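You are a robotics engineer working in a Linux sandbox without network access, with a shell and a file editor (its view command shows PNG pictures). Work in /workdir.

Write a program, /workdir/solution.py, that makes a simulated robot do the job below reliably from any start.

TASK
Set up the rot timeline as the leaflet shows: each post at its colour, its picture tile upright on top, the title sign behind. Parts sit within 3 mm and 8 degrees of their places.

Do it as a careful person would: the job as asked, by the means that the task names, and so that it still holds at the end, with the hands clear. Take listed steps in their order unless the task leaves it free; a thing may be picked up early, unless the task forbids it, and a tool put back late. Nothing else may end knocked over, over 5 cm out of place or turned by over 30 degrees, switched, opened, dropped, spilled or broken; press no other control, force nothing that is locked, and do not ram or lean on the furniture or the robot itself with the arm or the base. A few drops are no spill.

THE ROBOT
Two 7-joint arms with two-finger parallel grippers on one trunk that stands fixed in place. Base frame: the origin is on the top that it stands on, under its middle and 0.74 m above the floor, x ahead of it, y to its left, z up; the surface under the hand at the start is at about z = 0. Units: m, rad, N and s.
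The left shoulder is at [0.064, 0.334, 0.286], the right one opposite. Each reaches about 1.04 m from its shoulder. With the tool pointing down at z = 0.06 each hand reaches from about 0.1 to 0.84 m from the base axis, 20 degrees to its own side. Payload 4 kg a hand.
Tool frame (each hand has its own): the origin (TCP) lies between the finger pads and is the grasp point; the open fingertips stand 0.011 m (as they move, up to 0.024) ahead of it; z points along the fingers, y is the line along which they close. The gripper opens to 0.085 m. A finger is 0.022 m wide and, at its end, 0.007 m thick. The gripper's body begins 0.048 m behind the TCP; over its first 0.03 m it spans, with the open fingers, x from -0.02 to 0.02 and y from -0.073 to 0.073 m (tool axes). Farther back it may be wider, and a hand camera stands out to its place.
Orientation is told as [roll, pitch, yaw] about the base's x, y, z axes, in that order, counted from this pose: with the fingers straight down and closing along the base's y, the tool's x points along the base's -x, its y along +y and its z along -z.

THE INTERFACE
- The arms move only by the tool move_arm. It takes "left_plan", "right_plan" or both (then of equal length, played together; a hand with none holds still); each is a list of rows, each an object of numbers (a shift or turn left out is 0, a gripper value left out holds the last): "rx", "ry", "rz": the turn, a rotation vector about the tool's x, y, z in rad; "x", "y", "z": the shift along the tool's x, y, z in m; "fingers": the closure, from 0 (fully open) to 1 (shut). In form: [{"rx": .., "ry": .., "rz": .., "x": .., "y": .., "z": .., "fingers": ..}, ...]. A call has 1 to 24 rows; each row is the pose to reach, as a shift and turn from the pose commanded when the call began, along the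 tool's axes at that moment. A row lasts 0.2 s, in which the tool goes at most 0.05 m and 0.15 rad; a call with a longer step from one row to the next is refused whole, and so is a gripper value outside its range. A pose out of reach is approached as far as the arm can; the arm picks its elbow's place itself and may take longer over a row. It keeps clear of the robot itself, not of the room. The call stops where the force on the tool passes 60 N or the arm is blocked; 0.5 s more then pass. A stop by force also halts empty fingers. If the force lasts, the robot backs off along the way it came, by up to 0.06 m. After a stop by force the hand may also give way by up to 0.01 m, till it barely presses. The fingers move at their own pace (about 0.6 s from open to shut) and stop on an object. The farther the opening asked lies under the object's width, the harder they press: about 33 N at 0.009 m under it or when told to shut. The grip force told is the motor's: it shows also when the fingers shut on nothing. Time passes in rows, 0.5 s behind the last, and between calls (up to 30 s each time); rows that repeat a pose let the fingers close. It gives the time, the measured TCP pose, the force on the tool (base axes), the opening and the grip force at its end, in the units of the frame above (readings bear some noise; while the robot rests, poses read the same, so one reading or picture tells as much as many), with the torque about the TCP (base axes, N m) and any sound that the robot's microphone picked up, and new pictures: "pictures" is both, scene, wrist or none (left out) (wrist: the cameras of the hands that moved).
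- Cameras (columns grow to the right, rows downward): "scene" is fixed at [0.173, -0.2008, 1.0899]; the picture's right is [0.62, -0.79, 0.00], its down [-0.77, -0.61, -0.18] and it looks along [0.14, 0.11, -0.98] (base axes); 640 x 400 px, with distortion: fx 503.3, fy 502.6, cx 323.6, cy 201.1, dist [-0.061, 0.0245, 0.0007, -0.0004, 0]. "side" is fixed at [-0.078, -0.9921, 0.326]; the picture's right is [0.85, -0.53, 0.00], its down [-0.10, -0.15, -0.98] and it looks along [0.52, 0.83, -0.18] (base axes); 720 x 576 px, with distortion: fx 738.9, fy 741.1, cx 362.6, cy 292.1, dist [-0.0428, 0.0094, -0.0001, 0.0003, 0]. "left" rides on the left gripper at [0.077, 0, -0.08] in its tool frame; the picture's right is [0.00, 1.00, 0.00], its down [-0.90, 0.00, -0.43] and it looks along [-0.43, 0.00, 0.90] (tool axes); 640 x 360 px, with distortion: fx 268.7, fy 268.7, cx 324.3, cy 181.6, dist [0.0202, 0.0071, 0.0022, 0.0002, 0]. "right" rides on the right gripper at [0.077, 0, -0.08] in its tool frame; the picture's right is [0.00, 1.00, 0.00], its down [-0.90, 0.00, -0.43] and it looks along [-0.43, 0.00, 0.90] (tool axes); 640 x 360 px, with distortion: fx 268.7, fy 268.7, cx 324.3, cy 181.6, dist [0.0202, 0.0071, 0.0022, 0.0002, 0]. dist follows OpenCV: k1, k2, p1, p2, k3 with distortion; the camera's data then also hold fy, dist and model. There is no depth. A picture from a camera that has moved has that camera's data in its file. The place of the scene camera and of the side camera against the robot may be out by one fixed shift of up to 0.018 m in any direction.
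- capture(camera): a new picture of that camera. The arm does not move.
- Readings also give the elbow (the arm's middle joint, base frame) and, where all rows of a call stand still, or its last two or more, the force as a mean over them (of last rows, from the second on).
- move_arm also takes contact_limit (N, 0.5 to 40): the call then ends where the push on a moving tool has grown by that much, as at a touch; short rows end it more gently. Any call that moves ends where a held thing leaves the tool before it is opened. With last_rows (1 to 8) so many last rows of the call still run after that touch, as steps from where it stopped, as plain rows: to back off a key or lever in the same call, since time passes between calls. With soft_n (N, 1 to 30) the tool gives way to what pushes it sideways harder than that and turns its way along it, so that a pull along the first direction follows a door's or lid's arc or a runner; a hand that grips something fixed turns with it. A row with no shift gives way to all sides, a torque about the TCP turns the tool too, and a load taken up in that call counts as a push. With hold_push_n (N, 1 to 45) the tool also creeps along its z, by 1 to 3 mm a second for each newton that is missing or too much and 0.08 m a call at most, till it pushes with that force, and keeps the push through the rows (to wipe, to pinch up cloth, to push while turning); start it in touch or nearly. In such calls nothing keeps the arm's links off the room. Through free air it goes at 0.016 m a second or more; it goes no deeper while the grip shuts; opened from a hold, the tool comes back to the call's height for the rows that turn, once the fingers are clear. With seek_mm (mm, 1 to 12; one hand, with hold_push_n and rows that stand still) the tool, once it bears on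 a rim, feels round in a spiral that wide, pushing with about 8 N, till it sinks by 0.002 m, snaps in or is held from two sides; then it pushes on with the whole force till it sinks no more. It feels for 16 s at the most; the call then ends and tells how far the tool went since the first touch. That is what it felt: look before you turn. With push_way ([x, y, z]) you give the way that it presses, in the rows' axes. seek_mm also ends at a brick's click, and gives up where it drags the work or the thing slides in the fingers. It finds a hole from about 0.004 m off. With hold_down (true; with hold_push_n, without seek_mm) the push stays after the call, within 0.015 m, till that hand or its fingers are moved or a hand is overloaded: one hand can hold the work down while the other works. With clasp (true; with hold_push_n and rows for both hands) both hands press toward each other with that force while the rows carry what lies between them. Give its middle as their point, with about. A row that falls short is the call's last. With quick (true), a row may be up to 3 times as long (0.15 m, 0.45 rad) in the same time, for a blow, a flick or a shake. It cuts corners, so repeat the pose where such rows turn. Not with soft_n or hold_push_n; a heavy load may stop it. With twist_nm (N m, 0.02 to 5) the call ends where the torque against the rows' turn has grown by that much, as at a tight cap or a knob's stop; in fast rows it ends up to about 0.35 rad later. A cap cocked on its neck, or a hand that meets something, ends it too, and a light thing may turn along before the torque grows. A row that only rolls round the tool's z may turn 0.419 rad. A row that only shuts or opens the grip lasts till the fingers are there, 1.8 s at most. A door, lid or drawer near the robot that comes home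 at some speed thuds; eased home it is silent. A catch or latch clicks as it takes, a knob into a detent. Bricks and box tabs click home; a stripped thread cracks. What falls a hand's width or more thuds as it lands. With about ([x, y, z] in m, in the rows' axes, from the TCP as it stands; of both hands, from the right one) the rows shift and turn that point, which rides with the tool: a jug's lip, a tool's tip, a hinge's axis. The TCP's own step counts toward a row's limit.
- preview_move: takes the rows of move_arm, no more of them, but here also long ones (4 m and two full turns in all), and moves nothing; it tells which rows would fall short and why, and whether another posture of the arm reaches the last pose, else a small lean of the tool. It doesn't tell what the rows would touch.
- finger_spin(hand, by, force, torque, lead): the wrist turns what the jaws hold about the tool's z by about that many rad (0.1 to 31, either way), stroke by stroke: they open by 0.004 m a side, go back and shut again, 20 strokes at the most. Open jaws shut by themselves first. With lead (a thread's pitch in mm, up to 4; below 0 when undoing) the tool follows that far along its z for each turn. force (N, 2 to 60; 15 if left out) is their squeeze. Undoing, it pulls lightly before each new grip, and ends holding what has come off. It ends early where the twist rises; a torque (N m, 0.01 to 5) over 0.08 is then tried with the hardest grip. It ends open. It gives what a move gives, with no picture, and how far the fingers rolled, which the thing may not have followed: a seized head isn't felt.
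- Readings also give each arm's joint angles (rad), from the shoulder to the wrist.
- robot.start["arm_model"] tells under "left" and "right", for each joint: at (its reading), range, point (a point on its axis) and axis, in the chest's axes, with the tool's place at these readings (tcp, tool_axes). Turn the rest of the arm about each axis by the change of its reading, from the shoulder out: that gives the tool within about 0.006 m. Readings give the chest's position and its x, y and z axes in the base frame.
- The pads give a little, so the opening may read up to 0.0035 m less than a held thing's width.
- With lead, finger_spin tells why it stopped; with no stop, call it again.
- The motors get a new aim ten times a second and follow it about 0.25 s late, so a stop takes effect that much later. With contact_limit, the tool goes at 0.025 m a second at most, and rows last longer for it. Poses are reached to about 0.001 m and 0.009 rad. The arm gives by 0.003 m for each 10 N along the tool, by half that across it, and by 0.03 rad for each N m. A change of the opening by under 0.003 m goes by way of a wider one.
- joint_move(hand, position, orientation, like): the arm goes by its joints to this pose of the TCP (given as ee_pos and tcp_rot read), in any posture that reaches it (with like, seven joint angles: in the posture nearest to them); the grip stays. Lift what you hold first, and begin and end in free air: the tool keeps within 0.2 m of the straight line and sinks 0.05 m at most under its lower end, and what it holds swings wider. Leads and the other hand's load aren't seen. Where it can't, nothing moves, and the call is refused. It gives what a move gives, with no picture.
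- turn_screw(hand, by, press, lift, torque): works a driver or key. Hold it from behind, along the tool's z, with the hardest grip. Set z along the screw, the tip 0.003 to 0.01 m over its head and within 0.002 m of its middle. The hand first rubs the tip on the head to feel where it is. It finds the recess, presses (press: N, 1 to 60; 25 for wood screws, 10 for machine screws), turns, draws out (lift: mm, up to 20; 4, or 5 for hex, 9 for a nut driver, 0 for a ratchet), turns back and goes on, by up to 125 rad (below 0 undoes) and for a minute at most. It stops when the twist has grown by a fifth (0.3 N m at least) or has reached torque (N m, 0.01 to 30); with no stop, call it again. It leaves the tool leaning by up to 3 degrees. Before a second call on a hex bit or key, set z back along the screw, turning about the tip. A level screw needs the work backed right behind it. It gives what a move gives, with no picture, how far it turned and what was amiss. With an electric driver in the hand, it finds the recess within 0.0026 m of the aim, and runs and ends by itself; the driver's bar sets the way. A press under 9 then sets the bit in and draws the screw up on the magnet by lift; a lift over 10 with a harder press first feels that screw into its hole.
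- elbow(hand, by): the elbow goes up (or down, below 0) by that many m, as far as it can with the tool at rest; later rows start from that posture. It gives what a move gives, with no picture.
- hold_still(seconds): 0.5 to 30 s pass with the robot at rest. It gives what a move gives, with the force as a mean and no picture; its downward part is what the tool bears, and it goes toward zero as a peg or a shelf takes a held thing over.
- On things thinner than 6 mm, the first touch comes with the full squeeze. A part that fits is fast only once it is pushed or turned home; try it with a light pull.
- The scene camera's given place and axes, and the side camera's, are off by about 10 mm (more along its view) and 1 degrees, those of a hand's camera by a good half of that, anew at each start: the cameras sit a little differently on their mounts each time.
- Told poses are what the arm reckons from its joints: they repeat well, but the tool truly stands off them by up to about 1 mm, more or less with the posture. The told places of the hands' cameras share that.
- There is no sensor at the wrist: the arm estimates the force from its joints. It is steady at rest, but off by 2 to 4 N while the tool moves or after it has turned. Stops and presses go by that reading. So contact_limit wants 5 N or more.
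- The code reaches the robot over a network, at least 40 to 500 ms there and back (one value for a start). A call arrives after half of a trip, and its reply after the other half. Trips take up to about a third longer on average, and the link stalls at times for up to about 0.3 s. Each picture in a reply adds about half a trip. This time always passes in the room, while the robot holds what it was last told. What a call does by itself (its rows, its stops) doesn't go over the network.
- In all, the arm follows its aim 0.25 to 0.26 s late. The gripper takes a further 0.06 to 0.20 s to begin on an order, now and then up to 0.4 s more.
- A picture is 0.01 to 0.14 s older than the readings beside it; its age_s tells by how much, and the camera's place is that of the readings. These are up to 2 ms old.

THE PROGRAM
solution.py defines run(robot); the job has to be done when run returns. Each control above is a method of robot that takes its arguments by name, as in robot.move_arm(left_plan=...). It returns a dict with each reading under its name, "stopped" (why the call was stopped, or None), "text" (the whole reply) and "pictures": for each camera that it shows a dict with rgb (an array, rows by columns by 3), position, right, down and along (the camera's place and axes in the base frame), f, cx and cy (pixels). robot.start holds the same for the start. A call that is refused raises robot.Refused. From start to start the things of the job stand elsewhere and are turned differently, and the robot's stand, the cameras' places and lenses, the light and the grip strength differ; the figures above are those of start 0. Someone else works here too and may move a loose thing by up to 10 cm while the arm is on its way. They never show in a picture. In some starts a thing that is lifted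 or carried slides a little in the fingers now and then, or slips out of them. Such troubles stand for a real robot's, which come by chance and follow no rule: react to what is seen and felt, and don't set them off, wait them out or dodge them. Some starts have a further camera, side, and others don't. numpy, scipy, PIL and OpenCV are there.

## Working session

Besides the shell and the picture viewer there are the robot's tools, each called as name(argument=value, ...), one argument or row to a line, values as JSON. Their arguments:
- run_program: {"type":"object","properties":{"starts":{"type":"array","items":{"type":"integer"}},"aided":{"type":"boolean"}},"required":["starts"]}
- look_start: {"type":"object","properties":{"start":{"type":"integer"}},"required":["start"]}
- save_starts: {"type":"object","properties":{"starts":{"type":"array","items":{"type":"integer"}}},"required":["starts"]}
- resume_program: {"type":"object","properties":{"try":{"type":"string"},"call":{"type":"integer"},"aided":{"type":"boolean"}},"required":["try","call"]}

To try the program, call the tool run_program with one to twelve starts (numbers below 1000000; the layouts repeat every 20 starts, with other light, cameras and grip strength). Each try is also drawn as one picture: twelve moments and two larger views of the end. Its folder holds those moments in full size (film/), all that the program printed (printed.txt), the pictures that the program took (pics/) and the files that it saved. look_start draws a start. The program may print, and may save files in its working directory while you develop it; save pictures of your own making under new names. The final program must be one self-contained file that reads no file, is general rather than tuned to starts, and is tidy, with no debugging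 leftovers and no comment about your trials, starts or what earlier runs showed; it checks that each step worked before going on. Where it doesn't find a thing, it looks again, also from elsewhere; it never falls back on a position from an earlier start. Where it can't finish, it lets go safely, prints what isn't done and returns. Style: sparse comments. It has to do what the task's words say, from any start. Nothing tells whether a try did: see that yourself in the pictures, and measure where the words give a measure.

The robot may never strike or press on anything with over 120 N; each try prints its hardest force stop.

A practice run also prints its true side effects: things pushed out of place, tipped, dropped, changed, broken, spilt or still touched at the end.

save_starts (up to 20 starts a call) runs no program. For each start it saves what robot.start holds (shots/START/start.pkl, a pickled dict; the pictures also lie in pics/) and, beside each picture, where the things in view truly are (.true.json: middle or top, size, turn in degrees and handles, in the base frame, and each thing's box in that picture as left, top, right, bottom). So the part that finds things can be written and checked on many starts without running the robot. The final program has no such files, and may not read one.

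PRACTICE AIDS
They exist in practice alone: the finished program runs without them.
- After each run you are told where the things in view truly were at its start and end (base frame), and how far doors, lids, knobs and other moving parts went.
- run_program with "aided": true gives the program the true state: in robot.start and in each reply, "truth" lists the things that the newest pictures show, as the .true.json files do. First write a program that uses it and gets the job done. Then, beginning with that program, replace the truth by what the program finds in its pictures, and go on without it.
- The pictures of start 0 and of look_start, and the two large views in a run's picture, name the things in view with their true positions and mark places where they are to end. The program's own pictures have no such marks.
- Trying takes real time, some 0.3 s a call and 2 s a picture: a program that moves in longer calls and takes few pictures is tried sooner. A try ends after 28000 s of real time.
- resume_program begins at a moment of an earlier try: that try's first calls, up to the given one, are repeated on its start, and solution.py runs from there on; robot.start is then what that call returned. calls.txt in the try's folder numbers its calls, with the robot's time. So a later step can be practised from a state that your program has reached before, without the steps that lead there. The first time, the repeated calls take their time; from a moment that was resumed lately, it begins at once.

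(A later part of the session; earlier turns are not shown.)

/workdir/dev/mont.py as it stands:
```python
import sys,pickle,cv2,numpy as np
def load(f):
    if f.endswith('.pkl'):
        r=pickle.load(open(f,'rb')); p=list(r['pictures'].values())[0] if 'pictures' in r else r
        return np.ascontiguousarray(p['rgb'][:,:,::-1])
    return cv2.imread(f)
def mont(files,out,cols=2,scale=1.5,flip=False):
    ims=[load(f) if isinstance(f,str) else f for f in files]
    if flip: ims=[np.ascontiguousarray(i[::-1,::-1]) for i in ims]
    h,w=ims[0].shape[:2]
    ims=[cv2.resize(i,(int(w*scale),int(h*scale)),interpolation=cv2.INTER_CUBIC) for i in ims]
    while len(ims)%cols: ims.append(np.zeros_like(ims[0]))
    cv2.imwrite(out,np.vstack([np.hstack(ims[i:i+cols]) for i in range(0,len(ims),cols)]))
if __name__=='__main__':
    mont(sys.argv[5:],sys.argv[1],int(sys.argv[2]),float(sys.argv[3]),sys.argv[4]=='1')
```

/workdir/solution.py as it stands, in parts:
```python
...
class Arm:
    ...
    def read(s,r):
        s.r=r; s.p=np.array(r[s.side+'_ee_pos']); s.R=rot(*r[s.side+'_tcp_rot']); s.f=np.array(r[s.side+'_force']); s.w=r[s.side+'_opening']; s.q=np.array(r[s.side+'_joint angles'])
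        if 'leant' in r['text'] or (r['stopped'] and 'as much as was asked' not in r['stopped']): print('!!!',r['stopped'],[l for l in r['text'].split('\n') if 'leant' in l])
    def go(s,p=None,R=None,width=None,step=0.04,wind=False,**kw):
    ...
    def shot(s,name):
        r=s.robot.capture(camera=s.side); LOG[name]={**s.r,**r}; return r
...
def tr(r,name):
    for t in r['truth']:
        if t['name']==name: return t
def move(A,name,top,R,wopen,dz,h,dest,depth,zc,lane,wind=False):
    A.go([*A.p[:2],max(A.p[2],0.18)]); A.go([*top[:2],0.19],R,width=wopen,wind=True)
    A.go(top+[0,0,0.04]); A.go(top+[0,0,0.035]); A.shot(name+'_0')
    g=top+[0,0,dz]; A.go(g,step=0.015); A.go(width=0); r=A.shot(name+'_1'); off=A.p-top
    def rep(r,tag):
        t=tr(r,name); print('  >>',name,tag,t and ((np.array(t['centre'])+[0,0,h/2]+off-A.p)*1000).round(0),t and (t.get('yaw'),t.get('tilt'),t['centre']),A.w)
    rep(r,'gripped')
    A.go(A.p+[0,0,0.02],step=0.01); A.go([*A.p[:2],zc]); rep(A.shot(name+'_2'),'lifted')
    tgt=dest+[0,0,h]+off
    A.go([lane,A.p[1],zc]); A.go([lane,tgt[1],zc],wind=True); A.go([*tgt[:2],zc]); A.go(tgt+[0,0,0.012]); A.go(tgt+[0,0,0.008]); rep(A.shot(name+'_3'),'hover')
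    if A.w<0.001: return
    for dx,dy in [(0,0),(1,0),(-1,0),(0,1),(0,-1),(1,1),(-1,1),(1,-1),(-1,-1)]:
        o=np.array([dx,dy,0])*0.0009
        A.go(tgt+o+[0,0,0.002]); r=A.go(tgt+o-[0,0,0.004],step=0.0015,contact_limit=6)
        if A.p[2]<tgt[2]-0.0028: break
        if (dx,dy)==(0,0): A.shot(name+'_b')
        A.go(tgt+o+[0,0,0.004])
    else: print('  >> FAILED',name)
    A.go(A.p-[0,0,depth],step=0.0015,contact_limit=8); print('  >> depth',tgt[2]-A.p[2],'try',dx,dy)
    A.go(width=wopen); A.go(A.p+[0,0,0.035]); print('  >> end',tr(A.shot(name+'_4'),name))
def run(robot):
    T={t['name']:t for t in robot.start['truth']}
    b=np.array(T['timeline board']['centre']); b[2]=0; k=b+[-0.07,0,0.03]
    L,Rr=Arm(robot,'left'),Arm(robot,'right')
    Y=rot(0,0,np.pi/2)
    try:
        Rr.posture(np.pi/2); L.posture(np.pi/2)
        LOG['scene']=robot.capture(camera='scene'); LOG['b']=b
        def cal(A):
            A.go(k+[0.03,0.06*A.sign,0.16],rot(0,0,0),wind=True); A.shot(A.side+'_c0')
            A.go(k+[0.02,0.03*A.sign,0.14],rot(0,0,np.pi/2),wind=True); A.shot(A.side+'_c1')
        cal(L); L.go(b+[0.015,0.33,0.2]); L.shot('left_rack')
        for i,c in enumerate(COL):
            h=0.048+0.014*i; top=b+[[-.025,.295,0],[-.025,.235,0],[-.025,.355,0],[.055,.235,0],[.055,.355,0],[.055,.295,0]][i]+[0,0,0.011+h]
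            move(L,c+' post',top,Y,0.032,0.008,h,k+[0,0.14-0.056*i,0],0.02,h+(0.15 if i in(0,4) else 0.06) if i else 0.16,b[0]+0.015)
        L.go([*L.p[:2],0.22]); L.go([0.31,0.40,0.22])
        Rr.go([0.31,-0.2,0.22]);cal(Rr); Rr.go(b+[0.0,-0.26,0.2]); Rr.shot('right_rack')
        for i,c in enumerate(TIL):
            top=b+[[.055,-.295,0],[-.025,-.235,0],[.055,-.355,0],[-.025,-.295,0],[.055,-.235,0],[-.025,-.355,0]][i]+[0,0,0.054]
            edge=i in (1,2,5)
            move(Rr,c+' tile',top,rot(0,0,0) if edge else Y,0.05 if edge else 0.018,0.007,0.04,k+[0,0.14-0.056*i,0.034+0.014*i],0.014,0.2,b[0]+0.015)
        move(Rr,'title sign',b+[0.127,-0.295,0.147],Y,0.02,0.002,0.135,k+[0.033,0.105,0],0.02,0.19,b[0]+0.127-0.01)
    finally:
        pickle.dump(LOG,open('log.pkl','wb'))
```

```bash
cd /workdir; R=$(ls -d runs/*|tail -1); echo $R; grep '>>\|!!!' $R/printed.txt | cut -c1-150
```

```text
runs/006_start1
  >> green post gripped [0. 0. 0.] (-90.0, 1, [0.285, 0.285, 0.035]) 0.0139
  >> green post lifted [ 0. -0.  0.] (-90.0, 1, [0.286, 0.285, 0.128]) 0.0139
  >> green post hover [1. 0. 0.] (-90.0, 1, [0.241, 0.13, 0.063]) 0.0139
  >> depth 0.014100000000000001 try -1 0
  >> end {'name': 'green post', 'centre': [0.24, 0.13, 0.04], 'size': [0.048, 0.014, 0.048], 'yaw': -90.0, 'tilt': 0, 'foot_top_z': [0.016, 0.064]}
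  >> yellow post gripped [0. 0. 0.] (-90.0, 0, [0.285, 0.225, 0.042]) 0.0139
  >> yellow post lifted [ 0. -0.  0.] (-90.0, 0, [0.285, 0.225, 0.083]) 0.0139
!!! stopped in row 1 (left hand): the held thing left the tool; the commanded pose is now the measured one []
  >> yellow post hover [ 65.   1. -30.] (-90.0, 0, [0.305, 0.074, 0.039]) 0.0
  >> orange post gripped [0. 0. 0.] (-90.0, 1, [0.285, 0.345, 0.049]) 0.0139
  >> orange post lifted [0. 0. 1.] (-90.0, 0, [0.285, 0.345, 0.09]) 0.0139
  >> orange post hover [ 0.  1. -0.] (-90.0, 0, [0.24, 0.018, 0.076]) 0.0139
  >> depth 0.013899999999999996 try 0 0
  >> end {'name': 'orange post', 'centre': [0.24, 0.018, 0.054], 'size': [0.048, 0.014, 0.076], 'yaw': -90.0, 'tilt': 0, 'foot_top_z': [0.016, 0.092]}
  >> red post gripped [0. 1. 0.] (-90.0, 0, [0.365, 0.226, 0.056]) 0.0139
  >> red post lifted [-0. -0.  0.] (-90.0, 0, [0.365, 0.225, 0.097]) 0.0139
  >> red post hover [-1.  1.  0.] (-90.0, 0, [0.24, -0.038, 0.084]) 0.0139
  >> depth 0.013999999999999999 try 0 0
  >> end {'name': 'red post', 'centre': [0.24, -0.037, 0.061], 'size': [0.048, 0.014, 0.09], 'yaw': -90.0, 'tilt': 0, 'foot_top_z': [0.016, 0.106]}
  >> purple post gripped [0. 0. 0.] (-90.0, 0, [0.365, 0.345, 0.063]) 0.0139
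  >> purple post lifted [-0.  0. -0.] (-90.0, 0, [0.365, 0.345, 0.195]) 0.0139
  >> purple post hover [-0. -0. -6.] (-90.0, 0, [0.24, -0.094, 0.084]) 0.0139
  >> depth 0.008200000000000013 try 0 0
  >> end {'name': 'purple post', 'centre': [0.24, -0.094, 0.068], 'size': [0.048, 0.014, 0.104], 'yaw': -90.0, 'tilt': 0, 'foot_top_z': [0.016, 0.12]}
  >> blue post gripped [-1.  0.  0.] (-90.0, 0, [0.364, 0.285, 0.07]) 0.0139
  >> blue post lifted [-0. -0. -0.] (-90.0, 0, [0.365, 0.285, 0.11]) 0.0139
  >> blue post hover [-0.  0.  0.] (-90.0, 0, [0.241, -0.15, 0.097]) 0.0139
  >> depth 0.014000000000000012 try 0 0
  >> end {'name': 'blue post', 'centre': [0.24, -0.15, 0.075], 'size': [0.048, 0.014, 0.118], 'yaw': -90.0, 'tilt': 0, 'foot_top_z': [0.016, 0.134]}
  >> apple core tile gripped [0. 0. 0.] (-90.0, 0, [0.365, -0.305, 0.034]) 0.0029
  >> apple core tile lifted [ 0.  0. -1.] (-90.0, 0, [0.365, -0.304, 0.173]) 0.0029
  >> apple core tile hover [-0. -0. -5.] (-90.0, 1, [0.239, 0.129, 0.087]) 0.0029
  >> depth 0.005700000000000011 try 0 0
  >> end {'name': 'apple core tile', 'centre': [0.24, 0.13, 0.074], 'size': [0.04, 0.003, 0.04], 'yaw': -90.0, 'tilt': 0, 'foot_top_z': [0.054, 0.094]
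  >> carton tile gripped [0. 0. 0.] (-90.0, 0, [0.285, -0.245, 0.034]) 0.0401
  >> carton tile lifted [ 1. -0.  0.] (-90.0, 0, [0.285, -0.245, 0.173]) 0.0401
  >> carton tile hover [ 0.  0. -0.] (-90.0, 0, [0.241, 0.074, 0.106]) 0.0401
  >> depth 0.018500000000000003 try 0 0
  >> end {'name': 'carton tile', 'centre': [0.241, 0.08, 0.05], 'size': [0.04, 0.003, 0.04], 'yaw': -90.0, 'tilt': 0, 'foot_top_z': [0.03, 0.07]}
  >> shirt tile gripped [ 0. -1.  0.] (-90.0, 0, [0.365, -0.366, 0.034]) 0.0401
  >> shirt tile lifted [ 0. -1. -0.] (-90.0, 0, [0.365, -0.365, 0.173]) 0.0401
  >> shirt tile hover [ 0. -1.  0.] (-90.0, 0, [0.24, 0.018, 0.12]) 0.0401
  >> depth 0.010200000000000015 try 0 0
  >> end {'name': 'shirt tile', 'centre': [0.24, 0.018, 0.102], 'size': [0.04, 0.003, 0.04], 'yaw': -90.0, 'tilt': 0, 'foot_top_z': [0.082, 0.122]}
  >> tin can tile gripped [0. 0. 0.] (-90.0, 0, [0.285, -0.305, 0.034]) 0.0029
  >> tin can tile lifted [ 1.  0. -0.] (-90.0, 0, [0.285, -0.304, 0.173]) 0.0029
  >> tin can tile hover [ 0. -0.  0.] (-90.0, 0, [0.241, -0.038, 0.135]) 0.0029
  >> depth 0.010000000000000037 try 0 0
  >> end {'name': 'tin can tile', 'centre': [0.241, -0.038, 0.116], 'size': [0.04, 0.003, 0.04], 'yaw': -90.0, 'tilt': 0, 'foot_top_z': [0.096, 0.136]
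  >> bottle tile gripped [0. 0. 0.] (-90.0, 0, [0.365, -0.245, 0.034]) 0.0029
  >> bottle tile lifted [ 1. -0. -1.] (-90.0, 0, [0.365, -0.245, 0.172]) 0.0029
  >> bottle tile hover [ 1. -0. -1.] (-90.0, 0, [0.24, -0.095, 0.147]) 0.0029
  >> depth 0.010199999999999987 try 0 0
  >> end {'name': 'bottle tile', 'centre': [0.238, -0.094, 0.13], 'size': [0.04, 0.003, 0.04], 'yaw': -90.0, 'tilt': 5, 'foot_top_z': [0.11, 0.15]}
  >> cracked cup tile gripped [ 0. -1.  0.] (-90.0, 1, [0.285, -0.366, 0.034]) 0.0401
  >> cracked cup tile lifted [ 1. -1.  0.] (-90.0, 1, [0.285, -0.365, 0.173]) 0.0401
  >> cracked cup tile hover [ 0. -1.  0.] (-90.0, 1, [0.241, -0.151, 0.162]) 0.0401
  >> depth 0.01050000000000001 try 0 0
  >> end {'name': 'cracked cup tile', 'centre': [0.238, -0.151, 0.144], 'size': [0.04, 0.003, 0.04], 'yaw': -90.0, 'tilt': 5, 'foot_top_z': [0.124, 0.
  >> title sign gripped [0. 0. 1.] (-90.0, 0, [0.437, -0.305, 0.08]) 0.0029
  >> title sign lifted [ 0.  0. -0.] (-90.0, 0, [0.437, -0.305, 0.121]) 0.0029
  >> title sign hover [ 1. -1. -0.] (-90.0, 1, [0.274, 0.095, 0.111]) 0.0029
  >> FAILED title sign
  >> depth -0.0010000000000000009 try -1 -1
  >> end {'name': 'title sign', 'centre': [0.307, 0.092, 0.038], 'size': [0.12, 0.003, 0.135], 'yaw': -89.0, 'tilt': 65, 'foot_top_z': [0.008, 0.068]}
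```

```bash
cd /workdir; R=runs/006_start1; grep -n -A22 'cracked cup tile hover' $R/printed.txt | cut -c1-190 | tail -16;  grep -A14 'title sign lifted' $R/printed.txt | cut -c1-190; grep -B7 -A2 'held thing' $R/printed.txt | cut -c1-190 | head -12
cat > dev/lm.py <<'E'
import sys,pickle; sys.path.insert(0,'dev')
from mont import *
L=pickle.load(open(sys.argv[1]+'/log.pkl','rb'))
mont([np.ascontiguousarray(list(L[k]['pictures'].values())[0]['rgb'][:,:,::-1]) for k in sys.argv[5:]],sys.argv[2],int(sys.argv[3]),float(sys.argv[4]))
E
python3 dev/lm.py $R pics/a.png 3 1 'yellow post_3' 'purple post_1' 'purple post_3' 'apple core tile_1' 'apple core tile_3' 'bottle tile_3' 'shirt tile_0' 'shirt tile_1' 'shirt tile_3' 'title sign_0' 'title sign_2' 'title sign_3'
```

```text
293-  >> end {'name': 'cracked cup tile', 'centre': [0.238, -0.151, 0.144], 'size': [0.04, 0.003, 0.04], 'yaw': -90.0, 'tilt': 5, 'foot_top_z': [0.124, 0.164]}
294-right to [ 0.2404 -0.1513  0.2056] err [ 0.2  0.1 -0.3] [-4.  2.  5.] f [ 1.6 -0.5  0.5] w 0.0499 q [ 0.14  0.04 -0.65  2.19  0.03  0.92  2.34]  364.7
295-right to [ 0.437 -0.305  0.19 ] err [1.1 0.8 0.5] [-1.  3.  5.] f [ 1.1 -1.6 -2.9] w 0.0199 q [ 0.21  0.3   0.18  1.91 -0.07  0.94 -1.56]  372.7
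296-right to [ 0.437 -0.305  0.187] err [ 0.1 -0.8  0. ] [-2.  4.  7.] f [ 2.7 -1.8 -5.2] w 0.0199 q [ 0.21  0.31  0.18  1.92 -0.07  0.93 -1.55]  373.4
297-right to [ 0.437 -0.305  0.182] err [-0.9  0.4  0.1] [-4.  4.  0.] f [ 0.5 -2.  -4.2] w 0.0199 q [ 0.21  0.32  0.18  1.92 -0.07  0.91 -1.56]  374.4
298-right to [ 0.437 -0.305  0.149] err [ 0.4 -0.1 -0.3] [-2.  4.  0.] f [ 1.8 -0.8 -5.4] w 0.0199 q [ 0.2   0.37  0.18  1.97 -0.09  0.81 -1.54]  375.8
299-right to [ 0.4374 -0.3051  0.1487] err [0.1 0.1 0.1] [-2.  4.  0.] f [ 2.1 -1.  -5.5] w 0.0029 q [ 0.2   0.37  0.18  1.97 -0.09  0.81 -1.54]  376.9
300-  >> title sign gripped [0. 0. 1.] (-90.0, 0, [0.437, -0.305, 0.08]) 0.0029
301-right to [ 0.4375 -0.305   0.1688] err [ 0.  -0.2  0.4] [-4.  4.  0.] f [ 0.8 -3.3 -5. ] w 0.0029 q [ 0.21  0.34  0.18  1.94 -0.08  0.87 -1.55]  378.2
302-right to [ 0.4375 -0.3052  0.19  ] err [-0.4 -0.1  0.5] [-2.  4.  0.] f [ 1.9 -1.9 -5.3] w 0.0029 q [ 0.21  0.3   0.19  1.91 -0.07  0.94 -1.56]  378.9
303-  >> title sign lifted [ 0.  0. -0.] (-90.0, 0, [0.437, -0.305, 0.121]) 0.0029
304-right to [ 0.427  -0.3053  0.19  ] err [ 0.1  0.4 -0.4] [-2.  4.  0.] f [ 2.5 -1.6 -4.6] w 0.0029 q [ 0.22  0.28  0.19  1.94 -0.06  0.93 -1.57]  379.9
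305-right to [0.427 0.095 0.19 ] err [-1.2 -0.7 -1.9] [-2.  4.  0.] f [ 1.5 -1.  -4.6] w 0.0029 q [ 0.89  0.69  0.07  1.25 -0.05  1.21 -2.4 ]  383.2
306-right to [0.2735 0.095  0.19  ] err [0.  0.6 0.8] [-2.  4.  0.] f [ 2.3 -1.6 -4.4] w 0.0029 q [ 1.14  0.5   0.06  1.58 -0.04  1.06 -2.64]  385.3
307-right to [0.2735 0.095  0.1788] err [ 0.3 -0.6  1.8] [-4.  4.  0.] f [ 1.3 -2.7 -0.8] w 0.0029 q [ 1.14  0.51  0.06  1.6  -0.04  1.03 -2.64]  386.1
308-right to [0.2735 0.095  0.1748] err [0.3 0.8 5.6] [-7.  2. -2.] f [ 2.  -2.8  9. ] w 0.0029 q [ 1.15  0.52  0.06  1.59 -0.04  1.04 -2.64]  386.9
  >> title sign lifted [ 0.  0. -0.] (-90.0, 0, [0.437, -0.305, 0.121]) 0.0029
right to [ 0.427  -0.3053  0.19  ] err [ 0.1  0.4 -0.4] [-2.  4.  0.] f [ 2.5 -1.6 -4.6] w 0.0029 q [ 0.22  0.28  0.19  1.94 -0.06  0.93 -1.57]  379.9
right to [0.427 0.095 0.19 ] err [-1.2 -0.7 -1.9] [-2.  4.  0.] f [ 1.5 -1.  -4.6] w 0.0029 q [ 0.89  0.69  0.07  1.25 -0.05  1.21 -2.4 ]  383.2
right to [0.2735 0.095  0.19  ] err [0.  0.6 0.8] [-2.  4.  0.] f [ 2.3 -1.6 -4.4] w 0.0029 q [ 1.14  0.5   0.06  1.58 -0.04  1.06 -2.64]  385.3
right to [0.2735 0.095  0.1788] err [ 0.3 -0.6  1.8] [-4.  4.  0.] f [ 1.3 -2.7 -0.8] w 0.0029 q [ 1.14  0.51  0.06  1.6  -0.04  1.03 -2.64]  386.1
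right to [0.2735 0.095  0.1748] err [0.3 0.8 5.6] [-7.  2. -2.] f [ 2.  -2.8  9. ] w 0.0029 q [ 1.15  0.52  0.06  1.59 -0.04  1.04 -2.64]  386.9
  >> title sign hover [ 1. -1. -0.] (-90.0, 1, [0.274, 0.095, 0.111]) 0.0029
right to [0.2735 0.095  0.1688] err [0.7 5.5 9.6] [14. -2.  1.] f [ 1.1  0.2 23.6] w 0.0029 q [ 1.14  0.52  0.06  1.6  -0.04  1.01 -2.64]  387.8
right to [0.2735 0.095  0.1628] err [ 0.8  6.4 15.5] [5. 1. 5.] f [-1.6  0.   1.2] w 0.0029 q [ 1.15  0.52  0.06  1.59 -0.04  1.02 -2.64] stopped in row 5 (right hand): the force on the tool
right to [0.2735 0.095  0.1708] err [0.4 4.  7.2] [21. -3.  7.] f [-0.6  3.7 11.8] w 0.0029 q [ 1.14  0.51  0.06  1.61 -0.04  1.   -2.63]  390.4
right to [0.2744 0.095  0.1688] err [0.2 2.8 9.1] [28. -5.  5.] f [-2.1  6.  27.1] w 0.0029 q [ 1.14  0.5   0.06  1.62 -0.05  0.99 -2.62]  391.1
right to [0.2744 0.095  0.1628] err [ 0.6  2.8 15.6] [22. -5.  7.] f [-0.2 -1.2  0.9] w 0.0029 q [ 1.14  0.51  0.07  1.62 -0.04  1.   -2.62] stopped in row 4 (right hand): the force on the t
right to [0.2744 0.095  0.1708] err [0.5 2.3 7.3] [27. -8.  7.] f [-1.2 -0.3 13.4] w 0.0029 q [ 1.14  0.5   0.07  1.63 -0.04  0.99 -2.62]  393.4
right to [0.2726 0.095  0.1688] err [1.6 3.9 8.4] [ 42. -14.   7.] f [-1.4  1.5 25.8] w 0.0029 q [ 1.14  0.5   0.07  1.64 -0.05  0.96 -2.62]  394.2
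right to [0.2726 0.095  0.1628] err [ 1.6  4.7 14.3] [ 47. -17.   9.] f [1.4 0.9 5.1] w 0.0029 q [ 1.15  0.49  0.07  1.65 -0.05  0.95 -2.62] stopped in row 4 (right hand): the force on the t
  >> yellow post gripped [0. 0. 0.] (-90.0, 0, [0.285, 0.225, 0.042]) 0.0139
left to [0.2853 0.2246 0.1015] err [-0.4  0.3  0. ] [-0.  2.  1.] f [-1.6  0.2 -0.2] w 0.0139 q [-0.03  0.32 -0.56  2.4   0.36  0.5   0.74]  74.4
left to [0.2849 0.2249 0.122 ] err [0.2 0.1 0.4] [ 0.  2. -1.] f [-0.7 -0.9 -0.1] w 0.0139 q [-0.1   0.26 -0.63  2.37  0.27  0.58  0.83]  75.1
  >> yellow post lifted [ 0. -0.  0.] (-90.0, 0, [0.285, 0.225, 0.083]) 0.0139
left to [0.325 0.225 0.122] err [ 0.2  0.6 -0.8] [ 0.  4. -1.] f [-0.4 -0.6  0.8] w 0.0139 q [-0.11  0.33 -0.6   2.27  0.31  0.62  0.86]  76.1
left to [0.325  0.0736 0.122 ] err [-0.3 -1.3  0.2] [ 0.  2. -1.] f [-1.3 -0.1  0.1] w 0.0139 q [ 0.36  0.48 -0.56  2.02  0.36  0.74  0.44]  77.6
left to [0.2403 0.0736 0.122 ] err [ 0.   1.7 -0.3] [ 0. -2.  0.] f [-1.8 -1.2  0.9] w 0.0 q [ 0.49  0.38 -0.58  2.19  0.34  0.66  0.26]  78.8
!!! stopped in row 1 (left hand): the held thing left the tool; the commanded pose is now the measured one []
left to [0.2403 0.0736 0.1125] err [0.2 1.5 9.2] [-0.  2.  0.] f [-0.6 -0.4  1.1] w 0.0 q [ 0.49  0.38 -0.58  2.19  0.33  0.66  0.26] stopped in row 1 (left hand): the held thing left the to
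left to [0.2403 0.0736 0.1085] err [-0.4 -0.6 -0.4] [-0.  4.  0.] f [-0.4 -0.9  0.4] w 0.0 q [ 0.52  0.41 -0.56  2.2   0.37  0.62  0.23]  80.3
  >> yellow post hover [ 65.   1. -30.] (-90.0, 0, [0.305, 0.074, 0.039]) 0.0
```

View /workdir/pics/a.png

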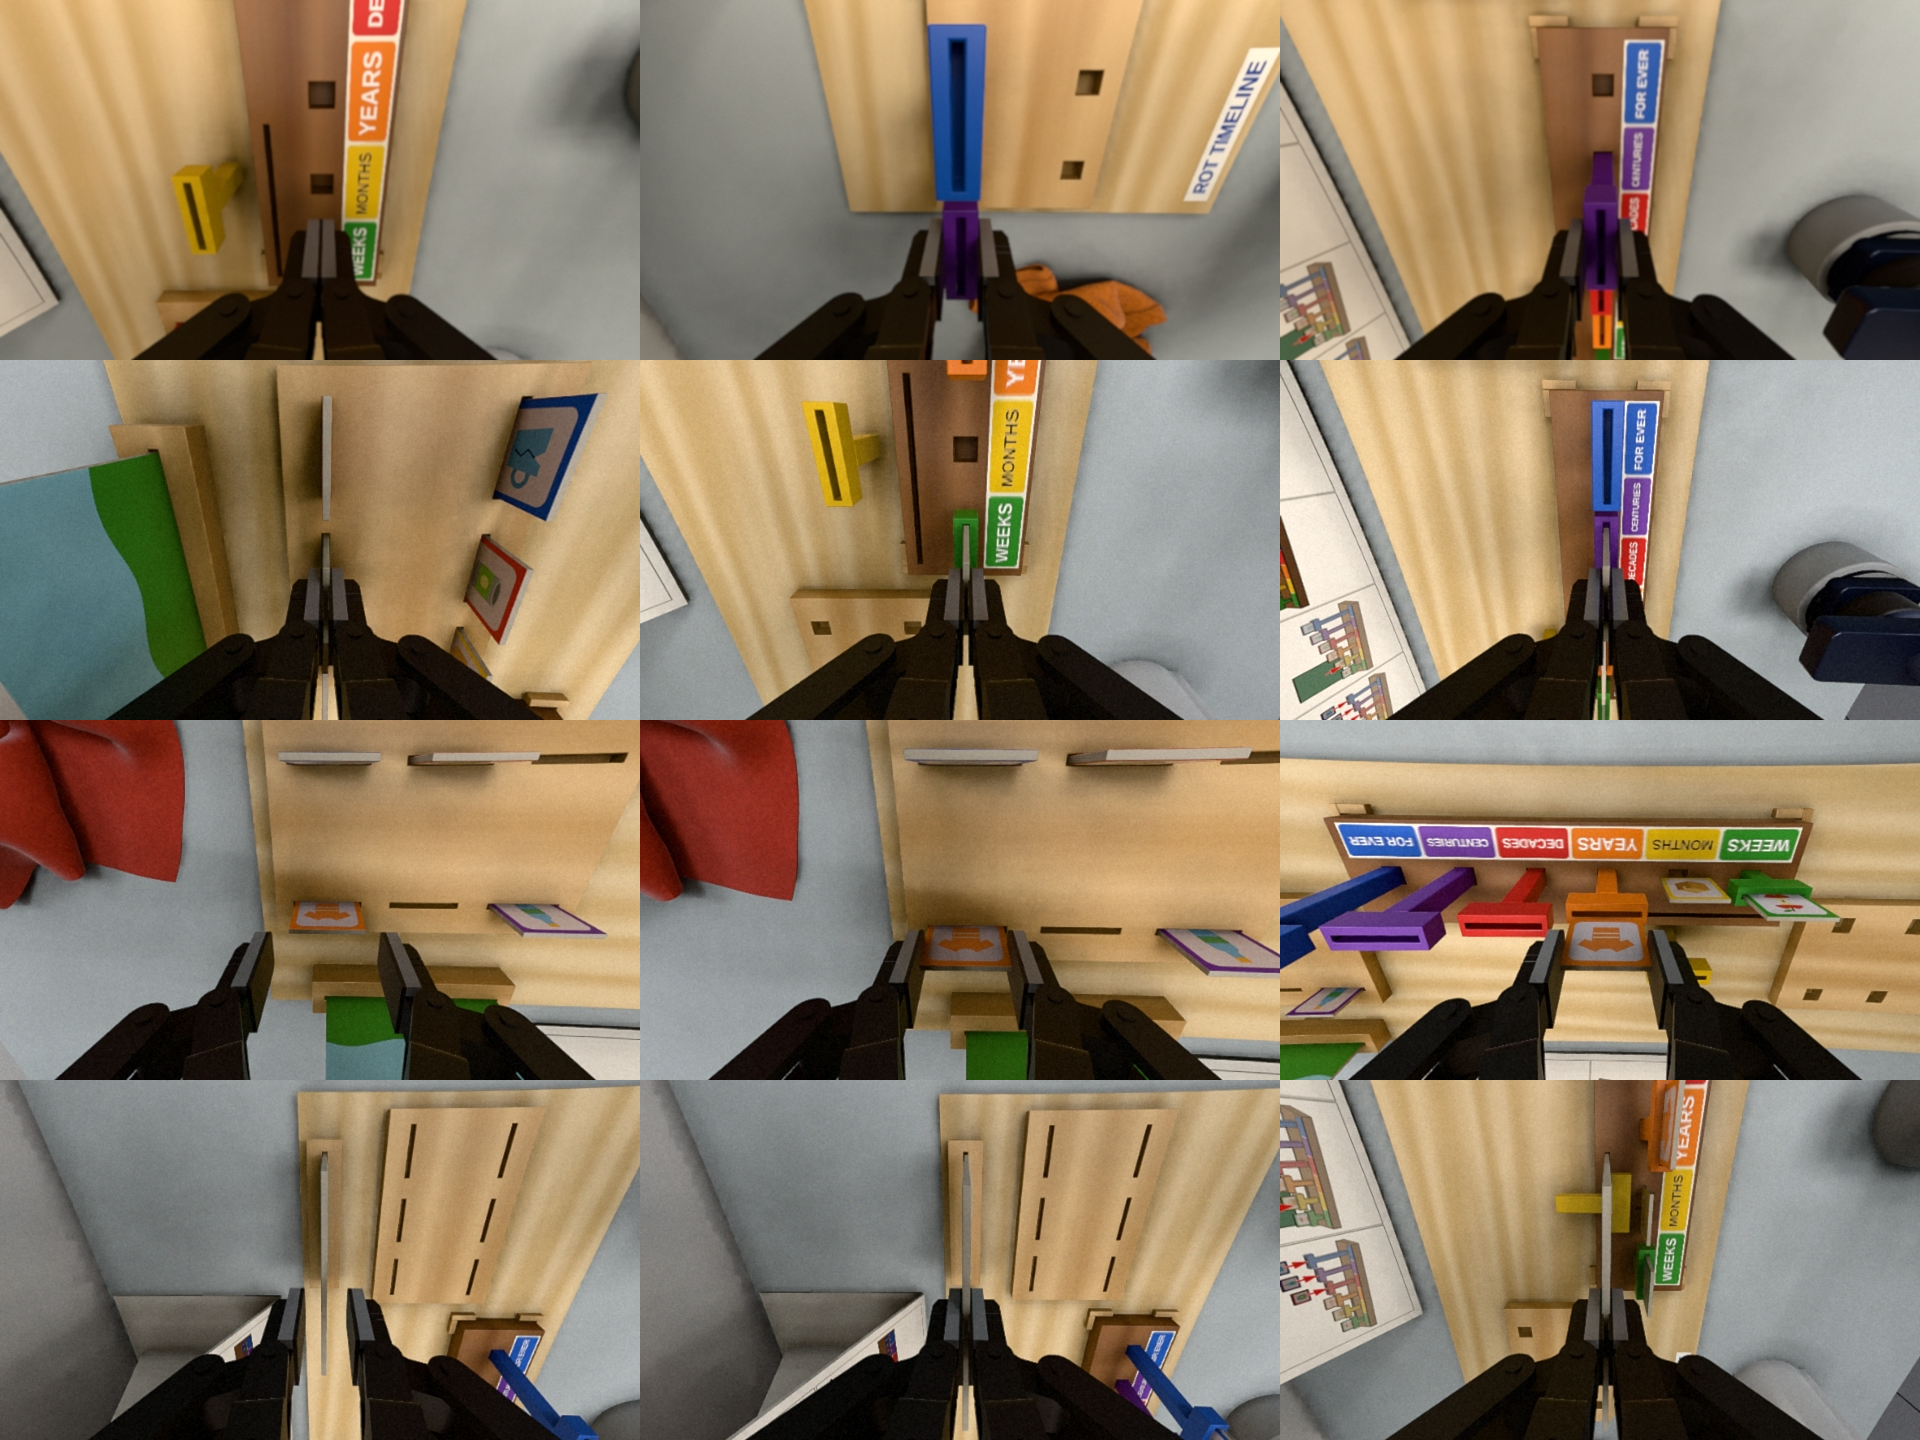

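```bash
cd /workdir; python3 - <<'E'
s=open('solution.py').read()
s=s.replace("        s.C=R\n","        s.C=s.R if r['stopped'] else R\n")
s=s.replace("Y,0.032,0.008,h","Y,0.032,0.002,h").replace("0.05 if edge else 0.018,0.007,","0.05 if edge else 0.018,0.001,").replace("Y,0.02,0.002,0.135","Y,0.02,-0.006,0.135")
s=s.replace("    if A.w<0.001: return\n","    if A.w<0.001:\n        A.go(A.p+[0,0,0.06],width=wopen); print('  >> lost',tr(A.shot(name+'_lost'),name)); return\n    if abs(A.p[2]-tgt[2]-0.008)>0.003: A.go(A.p+[0,0,0.02]); A.go(width=wopen); return\n")
s=s.replace("edge=i in (1,2,5)","edge=i in (1,5)")
s=s.replace("A.go(A.p+[0,0,0.02],step=0.01); A.go([*A.p[:2],zc]); rep(A.shot(name+'_2'),'lifted')","A.go(A.p+[0,0,0.02],step=0.01); A.go([*A.p[:2],zc])")
s=s.replace("A.go(tgt+o+[0,0,0.002]); r=","A.go(tgt+o+[0,0,0.002],R); r=").replace("A.go([*A.p[:2],max(A.p[2],0.18)]);","A.go([*A.p[:2],max(A.p[2],0.19)]);")
open('solution.py','w').write(s)
E
```

```text
(no output)
```

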